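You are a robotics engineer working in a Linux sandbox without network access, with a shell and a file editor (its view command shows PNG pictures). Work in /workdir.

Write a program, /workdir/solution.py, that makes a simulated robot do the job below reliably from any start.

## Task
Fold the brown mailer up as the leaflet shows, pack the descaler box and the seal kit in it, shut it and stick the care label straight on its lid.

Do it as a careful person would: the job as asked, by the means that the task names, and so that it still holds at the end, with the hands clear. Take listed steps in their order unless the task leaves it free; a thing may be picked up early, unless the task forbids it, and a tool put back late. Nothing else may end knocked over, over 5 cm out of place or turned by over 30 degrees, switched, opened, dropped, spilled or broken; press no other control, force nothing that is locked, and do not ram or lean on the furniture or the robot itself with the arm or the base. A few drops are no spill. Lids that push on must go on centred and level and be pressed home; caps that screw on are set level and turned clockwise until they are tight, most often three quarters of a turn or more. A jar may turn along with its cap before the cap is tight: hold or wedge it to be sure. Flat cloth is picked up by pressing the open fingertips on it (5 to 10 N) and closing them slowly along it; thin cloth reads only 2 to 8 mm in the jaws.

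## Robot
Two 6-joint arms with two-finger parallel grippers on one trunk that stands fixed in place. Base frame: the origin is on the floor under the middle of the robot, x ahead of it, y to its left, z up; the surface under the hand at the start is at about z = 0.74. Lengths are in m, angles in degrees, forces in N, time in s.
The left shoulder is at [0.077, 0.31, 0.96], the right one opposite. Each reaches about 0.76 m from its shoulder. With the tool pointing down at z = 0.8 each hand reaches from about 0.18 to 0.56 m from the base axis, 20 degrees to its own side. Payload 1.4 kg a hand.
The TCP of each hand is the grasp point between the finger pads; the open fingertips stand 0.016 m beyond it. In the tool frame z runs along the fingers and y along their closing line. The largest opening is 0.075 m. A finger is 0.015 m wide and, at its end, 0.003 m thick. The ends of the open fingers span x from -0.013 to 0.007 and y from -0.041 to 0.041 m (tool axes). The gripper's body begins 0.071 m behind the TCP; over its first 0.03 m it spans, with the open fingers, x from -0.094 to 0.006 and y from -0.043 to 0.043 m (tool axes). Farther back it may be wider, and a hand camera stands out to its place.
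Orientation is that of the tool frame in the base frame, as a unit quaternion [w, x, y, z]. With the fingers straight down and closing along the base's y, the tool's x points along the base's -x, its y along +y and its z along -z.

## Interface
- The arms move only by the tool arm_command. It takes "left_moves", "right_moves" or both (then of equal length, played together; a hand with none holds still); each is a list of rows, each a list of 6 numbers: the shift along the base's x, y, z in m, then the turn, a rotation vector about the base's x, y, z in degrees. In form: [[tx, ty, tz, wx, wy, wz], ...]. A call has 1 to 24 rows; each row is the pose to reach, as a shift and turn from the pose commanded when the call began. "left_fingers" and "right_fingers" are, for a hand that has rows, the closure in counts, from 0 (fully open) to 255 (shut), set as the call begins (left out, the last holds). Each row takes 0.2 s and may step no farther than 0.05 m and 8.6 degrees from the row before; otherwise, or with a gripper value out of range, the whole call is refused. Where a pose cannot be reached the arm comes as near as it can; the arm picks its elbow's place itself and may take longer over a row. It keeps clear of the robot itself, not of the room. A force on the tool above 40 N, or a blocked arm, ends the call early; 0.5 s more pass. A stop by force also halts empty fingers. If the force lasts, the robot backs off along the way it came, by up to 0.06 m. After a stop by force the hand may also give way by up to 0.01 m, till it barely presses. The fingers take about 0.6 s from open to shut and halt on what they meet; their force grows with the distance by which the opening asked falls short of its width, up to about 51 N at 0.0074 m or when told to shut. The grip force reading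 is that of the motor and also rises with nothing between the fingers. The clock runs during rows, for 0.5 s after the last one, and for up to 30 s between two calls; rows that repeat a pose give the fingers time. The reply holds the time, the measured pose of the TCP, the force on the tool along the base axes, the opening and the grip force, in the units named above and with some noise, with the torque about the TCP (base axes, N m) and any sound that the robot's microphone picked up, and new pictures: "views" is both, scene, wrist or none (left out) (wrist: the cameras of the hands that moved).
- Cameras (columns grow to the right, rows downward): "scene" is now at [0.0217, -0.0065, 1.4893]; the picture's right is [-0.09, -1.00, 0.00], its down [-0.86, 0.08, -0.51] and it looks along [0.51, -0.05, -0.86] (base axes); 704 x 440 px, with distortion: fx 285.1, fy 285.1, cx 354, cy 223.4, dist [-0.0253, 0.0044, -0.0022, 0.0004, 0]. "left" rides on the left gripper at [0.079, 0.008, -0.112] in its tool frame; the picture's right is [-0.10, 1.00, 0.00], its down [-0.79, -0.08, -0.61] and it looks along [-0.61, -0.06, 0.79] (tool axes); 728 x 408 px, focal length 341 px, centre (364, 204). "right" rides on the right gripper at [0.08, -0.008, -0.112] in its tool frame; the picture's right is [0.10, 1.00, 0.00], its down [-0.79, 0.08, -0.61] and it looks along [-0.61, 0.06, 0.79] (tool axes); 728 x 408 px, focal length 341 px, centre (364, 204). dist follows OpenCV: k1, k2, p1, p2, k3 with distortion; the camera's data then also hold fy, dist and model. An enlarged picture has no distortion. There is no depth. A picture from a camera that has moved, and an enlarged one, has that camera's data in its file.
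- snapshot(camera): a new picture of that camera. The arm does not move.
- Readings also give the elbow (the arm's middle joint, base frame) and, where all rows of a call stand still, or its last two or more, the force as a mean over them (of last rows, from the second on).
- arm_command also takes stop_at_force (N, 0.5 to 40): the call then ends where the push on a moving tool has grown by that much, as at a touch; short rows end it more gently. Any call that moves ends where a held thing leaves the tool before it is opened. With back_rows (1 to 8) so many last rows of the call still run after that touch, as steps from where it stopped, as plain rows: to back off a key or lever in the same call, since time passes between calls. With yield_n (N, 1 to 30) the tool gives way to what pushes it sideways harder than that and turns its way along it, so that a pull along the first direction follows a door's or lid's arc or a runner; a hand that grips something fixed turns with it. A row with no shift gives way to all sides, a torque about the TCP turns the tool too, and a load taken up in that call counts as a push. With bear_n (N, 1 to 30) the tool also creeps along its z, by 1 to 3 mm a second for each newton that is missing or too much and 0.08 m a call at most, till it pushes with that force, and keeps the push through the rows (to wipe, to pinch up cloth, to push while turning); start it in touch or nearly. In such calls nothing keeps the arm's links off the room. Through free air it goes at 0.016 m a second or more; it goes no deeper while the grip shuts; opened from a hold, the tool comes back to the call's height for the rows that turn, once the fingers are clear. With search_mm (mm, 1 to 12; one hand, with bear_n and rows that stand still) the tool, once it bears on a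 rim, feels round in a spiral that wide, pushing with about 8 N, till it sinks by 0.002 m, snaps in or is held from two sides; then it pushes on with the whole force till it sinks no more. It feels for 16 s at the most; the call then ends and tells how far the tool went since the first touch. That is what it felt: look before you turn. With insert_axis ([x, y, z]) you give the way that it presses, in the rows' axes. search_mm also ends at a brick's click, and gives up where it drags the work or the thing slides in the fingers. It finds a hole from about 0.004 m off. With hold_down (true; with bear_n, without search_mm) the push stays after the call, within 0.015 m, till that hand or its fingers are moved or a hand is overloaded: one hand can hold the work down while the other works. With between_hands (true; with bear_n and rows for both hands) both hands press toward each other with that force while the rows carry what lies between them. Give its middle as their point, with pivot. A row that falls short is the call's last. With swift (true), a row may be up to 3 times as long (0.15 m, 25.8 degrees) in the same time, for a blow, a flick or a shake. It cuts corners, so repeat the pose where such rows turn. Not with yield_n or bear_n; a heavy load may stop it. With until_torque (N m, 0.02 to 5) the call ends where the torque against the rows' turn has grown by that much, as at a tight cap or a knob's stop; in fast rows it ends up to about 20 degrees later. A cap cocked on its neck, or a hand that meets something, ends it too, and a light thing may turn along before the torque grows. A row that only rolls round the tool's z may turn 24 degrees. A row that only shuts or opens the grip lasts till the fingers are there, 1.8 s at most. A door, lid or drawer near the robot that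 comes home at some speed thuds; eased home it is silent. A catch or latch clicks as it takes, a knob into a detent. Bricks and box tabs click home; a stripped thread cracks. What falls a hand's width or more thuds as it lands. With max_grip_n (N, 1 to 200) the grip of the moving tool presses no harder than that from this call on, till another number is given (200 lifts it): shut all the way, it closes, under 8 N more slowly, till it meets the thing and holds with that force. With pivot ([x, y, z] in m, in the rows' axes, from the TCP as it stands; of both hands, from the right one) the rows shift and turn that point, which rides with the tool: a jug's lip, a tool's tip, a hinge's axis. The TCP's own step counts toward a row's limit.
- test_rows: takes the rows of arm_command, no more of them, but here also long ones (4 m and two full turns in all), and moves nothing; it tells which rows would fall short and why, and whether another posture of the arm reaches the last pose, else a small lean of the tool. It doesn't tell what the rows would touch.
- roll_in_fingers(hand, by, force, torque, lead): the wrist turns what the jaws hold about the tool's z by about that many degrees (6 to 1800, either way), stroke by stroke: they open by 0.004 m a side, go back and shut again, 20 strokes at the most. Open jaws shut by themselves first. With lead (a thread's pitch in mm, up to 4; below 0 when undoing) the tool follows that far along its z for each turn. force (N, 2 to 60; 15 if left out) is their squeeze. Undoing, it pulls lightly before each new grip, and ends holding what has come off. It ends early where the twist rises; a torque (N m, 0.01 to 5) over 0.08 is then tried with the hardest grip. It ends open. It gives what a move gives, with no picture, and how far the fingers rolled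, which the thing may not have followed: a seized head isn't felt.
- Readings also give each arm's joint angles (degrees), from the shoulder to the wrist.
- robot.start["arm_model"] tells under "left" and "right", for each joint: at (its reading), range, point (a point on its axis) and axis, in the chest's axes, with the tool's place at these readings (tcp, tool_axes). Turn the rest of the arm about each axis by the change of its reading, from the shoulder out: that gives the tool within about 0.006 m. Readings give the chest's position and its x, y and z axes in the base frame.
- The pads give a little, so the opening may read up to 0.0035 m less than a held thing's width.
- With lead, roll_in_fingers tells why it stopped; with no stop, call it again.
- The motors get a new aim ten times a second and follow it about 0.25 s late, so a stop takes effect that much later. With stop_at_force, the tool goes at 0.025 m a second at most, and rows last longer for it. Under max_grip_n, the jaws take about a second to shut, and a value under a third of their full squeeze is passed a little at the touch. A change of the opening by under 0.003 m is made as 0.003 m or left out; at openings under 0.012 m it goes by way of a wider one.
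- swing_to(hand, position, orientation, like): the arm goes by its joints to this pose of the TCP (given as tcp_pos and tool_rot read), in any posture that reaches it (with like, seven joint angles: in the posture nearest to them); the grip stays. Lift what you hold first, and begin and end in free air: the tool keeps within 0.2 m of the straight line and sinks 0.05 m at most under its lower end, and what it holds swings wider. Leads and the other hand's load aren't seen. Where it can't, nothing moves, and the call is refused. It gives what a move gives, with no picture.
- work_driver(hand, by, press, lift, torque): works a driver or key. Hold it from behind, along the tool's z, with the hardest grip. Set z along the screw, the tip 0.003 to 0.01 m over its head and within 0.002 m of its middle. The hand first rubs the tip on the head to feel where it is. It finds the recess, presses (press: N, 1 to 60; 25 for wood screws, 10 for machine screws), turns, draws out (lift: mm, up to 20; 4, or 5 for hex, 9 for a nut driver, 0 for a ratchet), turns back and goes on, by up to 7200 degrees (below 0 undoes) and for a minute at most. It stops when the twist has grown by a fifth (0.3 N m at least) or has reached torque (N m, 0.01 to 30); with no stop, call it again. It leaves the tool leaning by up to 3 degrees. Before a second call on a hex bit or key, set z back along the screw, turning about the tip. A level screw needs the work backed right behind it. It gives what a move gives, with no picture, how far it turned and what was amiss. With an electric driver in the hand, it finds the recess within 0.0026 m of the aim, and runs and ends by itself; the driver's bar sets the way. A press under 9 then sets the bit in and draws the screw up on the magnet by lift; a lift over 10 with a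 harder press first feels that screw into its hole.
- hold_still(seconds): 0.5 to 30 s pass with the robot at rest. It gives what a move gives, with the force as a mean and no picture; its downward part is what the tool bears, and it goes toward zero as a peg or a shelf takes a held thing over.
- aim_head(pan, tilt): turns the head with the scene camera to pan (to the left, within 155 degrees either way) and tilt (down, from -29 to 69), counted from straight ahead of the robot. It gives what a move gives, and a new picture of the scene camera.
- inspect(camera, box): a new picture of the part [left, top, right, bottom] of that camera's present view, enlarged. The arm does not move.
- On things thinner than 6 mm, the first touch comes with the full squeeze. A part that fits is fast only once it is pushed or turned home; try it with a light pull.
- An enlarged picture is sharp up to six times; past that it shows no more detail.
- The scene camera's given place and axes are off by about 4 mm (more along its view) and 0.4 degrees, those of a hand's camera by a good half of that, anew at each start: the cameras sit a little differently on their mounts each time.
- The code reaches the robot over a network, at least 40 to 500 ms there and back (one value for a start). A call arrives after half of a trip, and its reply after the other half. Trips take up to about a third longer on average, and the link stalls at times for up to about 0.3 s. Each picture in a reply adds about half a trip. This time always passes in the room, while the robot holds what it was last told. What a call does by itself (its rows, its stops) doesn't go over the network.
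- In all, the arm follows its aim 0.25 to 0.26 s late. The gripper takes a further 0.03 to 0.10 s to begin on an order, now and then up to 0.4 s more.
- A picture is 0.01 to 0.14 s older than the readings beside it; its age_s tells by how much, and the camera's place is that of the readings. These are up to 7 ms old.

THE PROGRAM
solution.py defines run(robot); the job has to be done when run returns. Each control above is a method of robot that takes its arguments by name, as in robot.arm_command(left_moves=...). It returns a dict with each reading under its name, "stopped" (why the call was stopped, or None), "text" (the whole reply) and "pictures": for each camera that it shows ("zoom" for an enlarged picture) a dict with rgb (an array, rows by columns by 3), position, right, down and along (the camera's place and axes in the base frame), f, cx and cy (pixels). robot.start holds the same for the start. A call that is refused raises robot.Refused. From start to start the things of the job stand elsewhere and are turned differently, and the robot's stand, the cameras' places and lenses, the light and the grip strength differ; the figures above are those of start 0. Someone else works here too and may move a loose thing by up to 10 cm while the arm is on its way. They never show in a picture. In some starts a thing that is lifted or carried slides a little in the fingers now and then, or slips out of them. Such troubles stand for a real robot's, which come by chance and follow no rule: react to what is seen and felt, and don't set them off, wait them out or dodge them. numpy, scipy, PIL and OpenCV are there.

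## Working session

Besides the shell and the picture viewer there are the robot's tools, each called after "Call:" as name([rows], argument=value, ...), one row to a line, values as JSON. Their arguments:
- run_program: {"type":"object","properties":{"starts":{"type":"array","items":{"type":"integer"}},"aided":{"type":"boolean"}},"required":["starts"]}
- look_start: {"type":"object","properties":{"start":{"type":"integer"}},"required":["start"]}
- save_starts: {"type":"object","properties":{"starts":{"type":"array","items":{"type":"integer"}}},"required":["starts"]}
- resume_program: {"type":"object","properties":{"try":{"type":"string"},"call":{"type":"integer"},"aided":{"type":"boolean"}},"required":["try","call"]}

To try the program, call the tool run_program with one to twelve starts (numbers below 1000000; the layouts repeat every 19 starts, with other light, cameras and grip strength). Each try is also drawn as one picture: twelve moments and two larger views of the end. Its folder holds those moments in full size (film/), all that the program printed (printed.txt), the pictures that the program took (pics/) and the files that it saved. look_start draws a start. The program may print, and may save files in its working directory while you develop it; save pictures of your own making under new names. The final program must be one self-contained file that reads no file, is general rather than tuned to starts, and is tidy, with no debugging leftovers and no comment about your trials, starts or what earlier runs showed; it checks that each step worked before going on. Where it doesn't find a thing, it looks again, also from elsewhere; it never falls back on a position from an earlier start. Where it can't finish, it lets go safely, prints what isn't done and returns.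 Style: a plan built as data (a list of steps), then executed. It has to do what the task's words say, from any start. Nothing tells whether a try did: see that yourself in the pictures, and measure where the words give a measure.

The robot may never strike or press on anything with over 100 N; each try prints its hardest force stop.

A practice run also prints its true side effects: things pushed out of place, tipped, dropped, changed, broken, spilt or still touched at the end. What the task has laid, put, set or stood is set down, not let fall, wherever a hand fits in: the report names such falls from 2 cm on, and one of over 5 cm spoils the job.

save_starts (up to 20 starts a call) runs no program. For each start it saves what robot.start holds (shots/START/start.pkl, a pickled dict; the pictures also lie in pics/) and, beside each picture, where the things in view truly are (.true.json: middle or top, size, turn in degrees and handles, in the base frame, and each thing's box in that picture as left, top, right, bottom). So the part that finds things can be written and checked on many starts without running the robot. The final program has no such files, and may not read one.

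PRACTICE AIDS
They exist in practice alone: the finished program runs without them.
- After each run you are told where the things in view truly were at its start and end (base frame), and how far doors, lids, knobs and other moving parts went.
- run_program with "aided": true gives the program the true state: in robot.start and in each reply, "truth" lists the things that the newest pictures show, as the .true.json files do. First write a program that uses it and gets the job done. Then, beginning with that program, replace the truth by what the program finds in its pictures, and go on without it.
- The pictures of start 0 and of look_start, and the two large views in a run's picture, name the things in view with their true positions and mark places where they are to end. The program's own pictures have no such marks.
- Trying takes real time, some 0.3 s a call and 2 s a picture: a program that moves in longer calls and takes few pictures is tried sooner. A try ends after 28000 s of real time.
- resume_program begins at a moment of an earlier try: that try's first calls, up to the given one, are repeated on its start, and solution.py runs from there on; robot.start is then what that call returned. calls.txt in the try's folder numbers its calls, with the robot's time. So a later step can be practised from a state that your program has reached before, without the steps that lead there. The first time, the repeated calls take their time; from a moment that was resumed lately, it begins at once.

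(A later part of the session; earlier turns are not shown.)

```bash
cd /workdir; ls; wc src/*.py; cat mk.sh
```

```text
__pycache__
b.sh
exp
last.sh
lib
mk.sh
pics
runs
scratch
shots
solution.py
src
start0
tools
   216   1034   8228 src/a_geometry.py
   136    901   7367 src/b_arm.py
   193   1096   9588 src/c_motion.py
   294   1695  14348 src/d_vision.py
   443   3174  23431 src/e_moves.py
   190   1249  10671 src/f_room.py
   365   1994  18714 src/g_job.py
   102   1039   8632 src/z_dev.py
  1939  12182 100979 total
#!/bin/bash
# mk.sh [resume.pkl] [from] [until] [experiment.py]  -> development solution.py
cd /workdir; cat src/[a-y]_*.py src/z_dev.py > solution.py
python3 - "$1" "$2" "$3" >> solution.py <<'P'
import sys; print(f"RESUME, FROM, UNTIL, PAD = {sys.argv[1]!r}, {sys.argv[2]!r}, {sys.argv[3]!r}, {__import__("os").environ.get("PAD", 0)}")
P
[ -n "$4" ] && cat "$4" >> solution.py
python3 -c "exec(open('/workdir/solution.py').read())"
```

```bash
cd /workdir; cat src/g_job.py
```

```text
# ---------------------------------------------------------------- the job

PARKED = Way((470, 270, 190), aim())
TABLE_AREA = grid([190, 780], [-560, 560], [0])
ANYWHERE = vec(450, 0, BOARD.height), 650
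HEAD_AIMS = (0, 60), (-15, 55), (15, 55), (0, 68)
PINKNESS = {"descaler box": -1, "seal kit": 1}
# Postures from which a hand camera looks at the blank: yaw, tilt, lean and the camera's height.
VIEWS = ((0, 15, -10, 240), (60, 35, 5, 220), (20, 0, -25, 200), (100, 10, -25, 210), (-30, 30, 0, 210),
         (130, 25, 10, 220), (80, -15, 0, 210), (30, -10, 15, 220), (0, 40, -20, 190), (90, 35, -15, 200),
         (-40, 15, -20, 200), (45, 20, -30, 200))


class Job:
    def __init__(self, robot):
        self.rig = Rig(robot)
        self.head = self.scene = self.table = self.room = self.goods = self.frame = self.holder = None
        self.scene_error, self.angles, self.locked = np.zeros(6), {}, set()

    # Looking

    def zoom(self, points):
        pixels, size = self.scene.project(points), self.scene.rgb.shape[1::-1]
        box = np.clip([pixels.min(0) - 6, pixels.max(0) + 6], 0, size).astype(int).ravel().tolist()
        return View.of(self.rig.call("inspect", camera="scene", box=box)["pictures"]["zoom"]).moved(self.scene_error)

    def close_up(self, frame, *angle_sets):
        corners = np.vstack([face for angles in angle_sets for face in mailer_faces(frame, angles)])
        return self.zoom(np.vstack([corners + shift for shift in grid([-15, 15], [-15, 15], [0])]))

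    def park(self, *sides):
        for side in sides or HAND:
            tcp, tool, _ = self.rig.state(side, AHEAD)
            if tcp[2] < 125:
                self.rig.play([move(side, [110])], AHEAD)
            self.rig.travel(side, PARKED, AHEAD)

    def look(self, aims=()):
        """Measures where the mailer lies and how the creases stand that were meant to move; seeks it if it has been moved."""
        expected = {**self.angles, **{name: aims[name].usual for name in aims}}
        for _ in range(4):
            before, view = self.frame, self.close_up(self.frame, self.angles, expected)
            self.frame, angles, fill = find_mailer(view, self.table, self.room.on_table, before, expected, list(aims), self.locked)
            if fill < .2:
                self.frame = find_moved_mailer(self.zoom(TABLE_AREA), self.table, self.room.on_table, before, self.angles)
            elif self.frame.gap_to(before) < 15:
                self.angles = angles
                return
        raise Trouble("the mailer is not to be seen")

    def aim_head(self, pan, tilt):
        if self.head != (pan, tilt):
            self.head = pan, tilt
            self.scene = View.of(self.rig.call("aim_head", pan=pan, tilt=tilt)["pictures"]["scene"])
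            self.table = table_hue(self.scene)

    def survey(self):
        """Finds the blank and everything that stands about it."""
        self.park()
        for head in HEAD_AIMS:
            self.aim_head(*head)
            wide = self.zoom(TABLE_AREA)
            blank = find_blank(wide, self.table)
            if blank.share > .45:
                break
        else:
            raise Trouble("the blank is not to be seen")
        self.frame = blank.frame
        self.map_room(wide)
        self.look()

    def map_room(self, view):
        found = [find_goods(view, self.table, pinkness, *ANYWHERE) for pinkness in PINKNESS.values()]
        self.goods, label = [each.frame for each in found if each.share > .35], find_label(view, self.table)
        self.room = Room(view, self.table, mailer_faces(self.frame, self.angles), self.goods, label.frame if label.share > .6 else None)

    def seek(self, what, find, least_share):
        """Looks over the table for a thing, and again with the head turned where it is not found."""
        home = self.head
        for head in (home, *HEAD_AIMS):
            self.aim_head(*head)
            found = find(self.zoom(TABLE_AREA))
            if found.share > least_share:
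                self.aim_head(*home)
                return found.frame
            self.park()
        raise Trouble(f"the {what} is not to be seen")

    def hand_view(self, side):
        return self.rig.arms[side].true_view(self.rig.hand_view(side), self.rig.read_joints(side))

    def true_up_scene_camera(self):
        """The blank's known shape tells how the scene camera is tilted."""
        view = self.close_up(self.frame, {})
        fit = fit_rim(lit_warmth(view), .06, lambda values: (view.moved(values[3:]), mailer_faces(Frame(*values[:3]), {})),
                      np.r_[self.frame.pose, np.zeros(6)], vec(50, 50, 10, 3, 3, 4, .3, .3, .3), (4, 3))
        self.scene_error = fit.values[3:]
        self.survey()

    def calibrate(self, count):
        """Each hand camera looks at the blank from several sides, which shows where the hand truly is."""
        for side in HAND:
            arm = self.rig.arms[side]
            for _ in range(3):
                before, errors, sightings = self.frame, arm.errors, list(arm.sightings)
                self.sight_blank(side, count)
                self.park(side)
                self.look()
                if self.frame.gap_to(before) < 2 and len(arm.sightings) - len(sightings) >= count / 2:
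                    break
                arm.errors, arm.sightings = errors, sightings
                self.survey()
            else:
                raise Trouble(f"the {HAND[side]} hand camera does not show the blank")

    def sight_blank(self, side, count):
        arm, seen = self.rig.arms[side], 0
        middle = AHEAD.into(self.frame.out(BLANK_MIDDLE)) * (side, 1, 1)
        for *posture, height in VIEWS:
            tool = aim(*posture)
            sight_line = tool @ (-.35, 0, .94)
            tip = middle + sight_line * height / sight_line[2] - tool @ (80, 0, -128)
            ways = [Way(tip + shift, tool) for shift in ((0, 0, 0), (30, -25, 0), (60, -50, 0), (0, 30, 0))]
            ways = [way for way in ways if self.room.hand_margins(arm, poses_of([move(side, [way])], side), AHEAD).min() > 8]
            if ways and seen < count:
                self.rig.travel(side, ways[0], AHEAD)
                seen += arm.sight(self.rig.hand_view(side), self.rig.read_joints(side), mailer_faces(self.frame, {}))

    # Bringing the blank within reach

    def free_blank(self):
        """Where the board with the goods lies on the blank, it is pushed just off it."""
        arms, shoved = self.rig.arms, 0
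        while len(self.goods) == 2:
            edge, distance = way_off_blank(board_under(self.goods), self.frame)
            print('board', edge.pose, distance)
            if distance < 9 or shoved + distance > 45:
                return
            shove = min((shove_board(distance, yaw, lean) for yaw in (0, 90) for lean in (0, -12, -24)),
                        key=lambda moves: self.room.hand_strain(arms, moves, edge, True))
            pin = min((pin_down(RIGHT, AHEAD.into(self.frame.out((u, v, 0))), lean) for u, v in ((0, 0), (60, 0), (110, 0), (40, 130))
                       for lean in (0, -22)), key=lambda moves: self.room.hand_strain(arms, moves, AHEAD))
            self.rig.go_and_play(pin[:2], AHEAD)
            self.rig.go_and_play(shove, edge)
            self.rig.play(pin[2:], AHEAD)
            shoved += distance
            self.survey()

    def slide(self):
        arms, poses = self.rig.arms, folding_poses()

        def good_enough():
            now, best = (self.room.work_strain(arms, poses, frame) for frame in (self.frame, goal))
            return now < 1.2 * best + .2 or self.frame.gap_to(goal) < 5

        for _ in range(3):
            goal = self.room.work_place(arms, poses, self.frame)
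            if good_enough():
                return
            for _ in range(10):
                before, path = self.frame, self.room.slide_path(self.frame, goal)
                path = path[:max(2, sum(before.gap_to(frame) < 70 for frame in path))]
                self.rig.go_and_play(self.room.best_stroke(arms, path), AHEAD)
                self.frame = path[-1]
                self.look()
                if good_enough() or self.frame.gap_to(before) < 2:
                    break
            self.survey()

    def take_places(self):
        for side in HAND:
            self.rig.travel(side, resting(), self.frame)

    # Folding

    def hold(self, side, hold):
        """Has one hand hold the mailer down, or none."""
        if self.holder == (side, hold):
            return
        if self.holder:
            self.rig.play(let_go(*self.holder), self.frame)
        self.holder = (side, hold) if hold else None
        if hold:
            self.rig.play(hold_down(side, hold), self.frame)
        self.look()

    def fold(self, side, script, hold, aims):
        """One hand works on the card while the other holds it, till its creases stand within their aims."""
        if script is pry_front and self.room.front_overhang(self.frame) > 0:
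            script = lift_overhanging_front
        for _ in range(3):
            self.hold(-side, hold)
            self.rig.play(script(side), self.frame)
            self.look(aims)
            amiss = [name for name, aim in aims.items() if not aim.least <= self.angles[name] <= aim.most]
            if not amiss:
                return
        raise Trouble(f"the {amiss[0]} does not stay where it was folded")

    def roll(self, side):
        """Rolls a side wall over the ears until its tab is heard to click home."""
        self.hold(-side, IN_TRAY)
        clicks = self.rig.clicks
        self.rig.play(roll_side_wall(side), self.frame)
        for grip in (10, 15, 22):
            self.rig.play(drag_side_wall(side, grip), self.frame)
            if self.rig.clicks > clicks:
                break
        self.rig.play(leave_side_wall(side), self.frame)
        if self.rig.clicks == clicks:
            raise Trouble("its tab does not click into the floor")
        self.lock(["front wall", "back wall"] + [part(name, side) for name in SIDE_WALL])
        self.look()

    def lock(self, creases):
        self.locked.update(creases)
        self.angles.update(dict.fromkeys(creases, 90))

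    # Packing

    def lies_in_tray(self, name):
        """Where one of the goods lies in the tray, in the mailer's frame, if it does."""
        view = self.close_up(self.frame, self.angles)
        front_wall = dict(zip(PANELS, mailer_faces(self.frame, self.angles)))["front wall"]
        found = find_goods(view, self.table, PINKNESS[name], self.frame.origin + 2 * HALF_CARD * Z, 70,
                           hidden=cv2.dilate(cover(view, [front_wall]), np.ones((7, 7))))
        return self.frame.into(found.frame.origin) if found.share > .25 else None

    def pack(self, name, u):
        self.hold(RIGHT, None)
        for _ in range(4):
            if not self.pick_up(name):
                continue
            self.rig.play(bring_goods(LEFT, u), self.frame)
            self.rig.play(put_goods(LEFT, u), self.frame)
            self.look()
            place = self.lies_in_tray(name)
            print(name, 'in tray at', place)
            if place is not None:
                return
        raise Trouble(f"the {name} could not be put into the tray")

    def pick_up(self, name):
        def awkwardness(frame, lean):
            return self.room.hand_strain(self.rig.arms, take_goods(LEFT, BOARD.height, lean), frame, True) + lean / 20

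        self.park(LEFT)
        goods = self.seek(name, lambda view: find_goods(view, self.table, PINKNESS[name], *ANYWHERE), .35)
        frame, lean = min(((goods.shifted(0, 0, way), lean) for way in (90, -90) for lean in (-33, -27, -21)),
                          key=lambda choice: awkwardness(*choice))
        self.rig.go_and_play([move(LEFT, [over_goods(100, lean), over_goods(45, lean)], 66)], frame)
        found = find_goods(self.hand_view(LEFT), self.table, PINKNESS[name], frame.origin + BOARD.height * Z, 40, 6)
        print(name, lean, round(found.share, 2), round(found.bottom, 1), found.frame and found.frame.pose - frame.pose)
        if found.share < .4 or np.linalg.norm(found.frame.origin - frame.origin) > 25:
            return False
        frame = Frame(*found.frame.origin[:2], frame.yaw + wrap(found.frame.yaw + 90 - frame.yaw, 180))
        self.rig.play(take_goods(LEFT, BOARD.height * (found.bottom > 2), lean), frame)
        return self.rig.opening(LEFT) > 40

    # Labelling

    def stick_label(self):
        self.hold(LEFT, None)
        for _ in range(4):
            self.park()
            label = self.seek("care label", lambda view: find_label(view, self.table), .65)
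            grip, place = self.room.label_grip_and_place(self.rig.arms, label, self.frame)
            print('label', label.pose, grip, place.pose)
            if self.frame.gap_to(place) > 8:
                self.rig.go_and_play(carrying(self.frame, place), self.frame)
                self.frame = place
                self.park()
                self.look()
            if self.peel_label(grip, label):
                self.rig.go_and_play(grip.lay(LABEL_ON_LID), self.frame)
                self.park(RIGHT)
                return
        raise Trouble("the label could not be taken off its feeder")

    def peel_label(self, grip, label):
        self.rig.go_and_play(grip.approach(FEEDER.height * Z), label)
        found = refind_label(self.hand_view(RIGHT), label, FEEDER.height, 5)
        print('near label', found.frame.pose - label.pose, found[1:])
        if found.share < .45 or found.frame.gap_to(label) > 20:
            self.rig.play([move(RIGHT, [140])], label)
            return False
        self.rig.play(grip.peel(found.bottom * Z), found.frame)
        left = refind_label(self.hand_view(RIGHT), found.frame, found.bottom, 1)
        print('left', left.share)
        return left.share < .45

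    def press_label(self):
        def label_on_lid():
            self.look()
            found = refind_label(self.close_up(self.frame, self.angles), self.frame.shifted(*LABEL_ON_LID[:2]), LABEL_ON_LID[2], .1)
            at, askew = self.frame.into(found.frame.origin) + LABEL_ON_LID[2] * Z, wrap(found.frame.yaw - self.frame.yaw)
            print('on lid', at, askew, found.share)
            if found.share < .4 or abs(askew) > 6 or (np.abs(at[:2]) > (35, 22)).any():
                raise Trouble("the label does not lie straight on the lid")
            return at

        self.rig.play(press_label(LEFT, label_on_lid()), self.frame)
        label_on_lid()


SIDE_WALL = ("front ear", "back ear", "outer wall", "wall top", "inner wall")
Step = namedtuple("Step", "task action arguments", defaults=((),))
Aim = namedtuple("Aim", "least usual most")


def folding(task, side, script, hold, aims):
    """A fold by one hand; aims give the least, the usual and the greatest angle for the creases that move."""
    return Step(task, Job.fold, (side, script, hold, {name if name in PANELS else part(name, side): Aim(*aim) for name, aim in aims.items()}))


def folding_poses():
    """Every pose that the folds take the hands through."""
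    moves = [each for side in HAND for each in roll_side_wall(side) + hold_down(side, IN_TRAY)]
    moves += put_goods(LEFT, -28) + put_goods(LEFT, 28)
    for step in PLAN:
        if step.action is Job.fold:
            side, script, hold, _ = step.arguments
            moves += script(side) + hold_down(-side, hold)
    return {side: poses_of(moves, side) for side in HAND}


ANY = (-90, 0, 200)
PLAN = [
    Step("find the blank", Job.survey),
    Step("true up the scene camera", Job.true_up_scene_camera),
    Step("measure the arms roughly", Job.calibrate, (4,)),
    Step("free the blank", Job.free_blank),
    Step("slide the blank to where both hands reach it", Job.slide),
    Step("measure the arms", Job.calibrate, (8,)),
    Step("bring the hands to the blank", Job.take_places),
    folding("pry up the left side flap", LEFT, pry_side, ON_FLOOR, {"inner wall": (8, 14, 40)}),
    folding("pry up the right side flap", RIGHT, pry_side, ON_FLOOR, {"inner wall": (8, 14, 40)}),
    folding("pry up the front wall", RIGHT, pry_front, ON_FLOOR, {"front wall": (8, 16, 40)}),
    folding("pry up the right lid wing", RIGHT, pry_wing, ON_FLOOR, {"lid wing": (8, 14, 40)}),
    folding("raise the lid", RIGHT, raise_lid, BEFORE_LID, {"back wall": (10, 34, 60)}),
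    folding("fold up the back wall", RIGHT, crease_back_wall, ON_OUTER_WALL,
            {"back wall": (65, 90, 110), "lid": ANY, "lid wing": (-90, 27, 90), "left back ear": (-90, -15, 90), "right back ear": (-90, -15, 90)}),
    folding("straighten the right lid wing", RIGHT, straighten_wing, ON_OUTER_WALL, {"lid wing": (-25, -8, 8), "back wall": (50, 90, 110), "lid": ANY}),
    folding("fold up the front wall", RIGHT, crease_front_wall, ON_OUTER_WALL, {"front wall": (70, 90, 110), "left front ear": (-90, -20, 90), "right front ear": (-90, -20, 90)}),
    folding("fold in the right back ear", RIGHT, fold_back_ear, ON_OUTER_WALL, {"back ear": (70, 95, 130), "back wall": (50, 78, 110)}),
    folding("fold in the right front ear", RIGHT, fold_front_ear, ON_OUTER_WALL, {"front ear": (70, 95, 130), "front wall": (50, 84, 110)}),
    folding("fold in the left back ear", LEFT, fold_back_ear, ON_OUTER_WALL, {"back ear": (70, 95, 130), "back wall": (50, 78, 110)}),
    folding("fold in the left front ear", LEFT, fold_front_ear, ON_OUTER_WALL, {"front ear": (70, 95, 130), "front wall": (50, 84, 110)}),
    folding("set the back wall upright", LEFT, right_back_wall, ON_OUTER_WALL, {"back wall": (50, 87, 110), "lid": ANY}),
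    Step("roll the left side wall", Job.roll, (LEFT,)),
    Step("roll the right side wall", Job.roll, (RIGHT,)),
    Step("pack the descaler box", Job.pack, ("descaler box", -28)),
    Step("pack the seal kit", Job.pack, ("seal kit", 28)),
    folding("turn the left lid wing forward", LEFT, start_wing, ON_WALL_TOP, {"lid wing": (30, 54, 125), "lid": ANY}),
    folding("fold in the left lid wing", LEFT, fold_wing, ON_WALL_TOP, {"lid wing": (80, 97, 125), "lid": ANY}),
    folding("turn the right lid wing forward", RIGHT, start_wing, ON_WALL_TOP, {"lid wing": (30, 54, 125), "lid": ANY}),
    folding("fold in the right lid wing", RIGHT, fold_wing, ON_WALL_TOP, {"lid wing": (80, 97, 125), "lid": ANY}),
    folding("crease the tuck flap", RIGHT, crease_tuck_flap, ON_WALL_TOP, {"tuck flap": (20, 44, 90), "lid": ANY}),
    folding("shut the lid", RIGHT, shut_lid, ON_WALL_TOP, {"lid": (85, 90, 100), "tuck flap": (70, 90, 110)}),
    Step("stick the label on the lid", Job.stick_label),
    Step("press the label on", Job.press_label),
    Step("take the hands away", Job.park),
]
```

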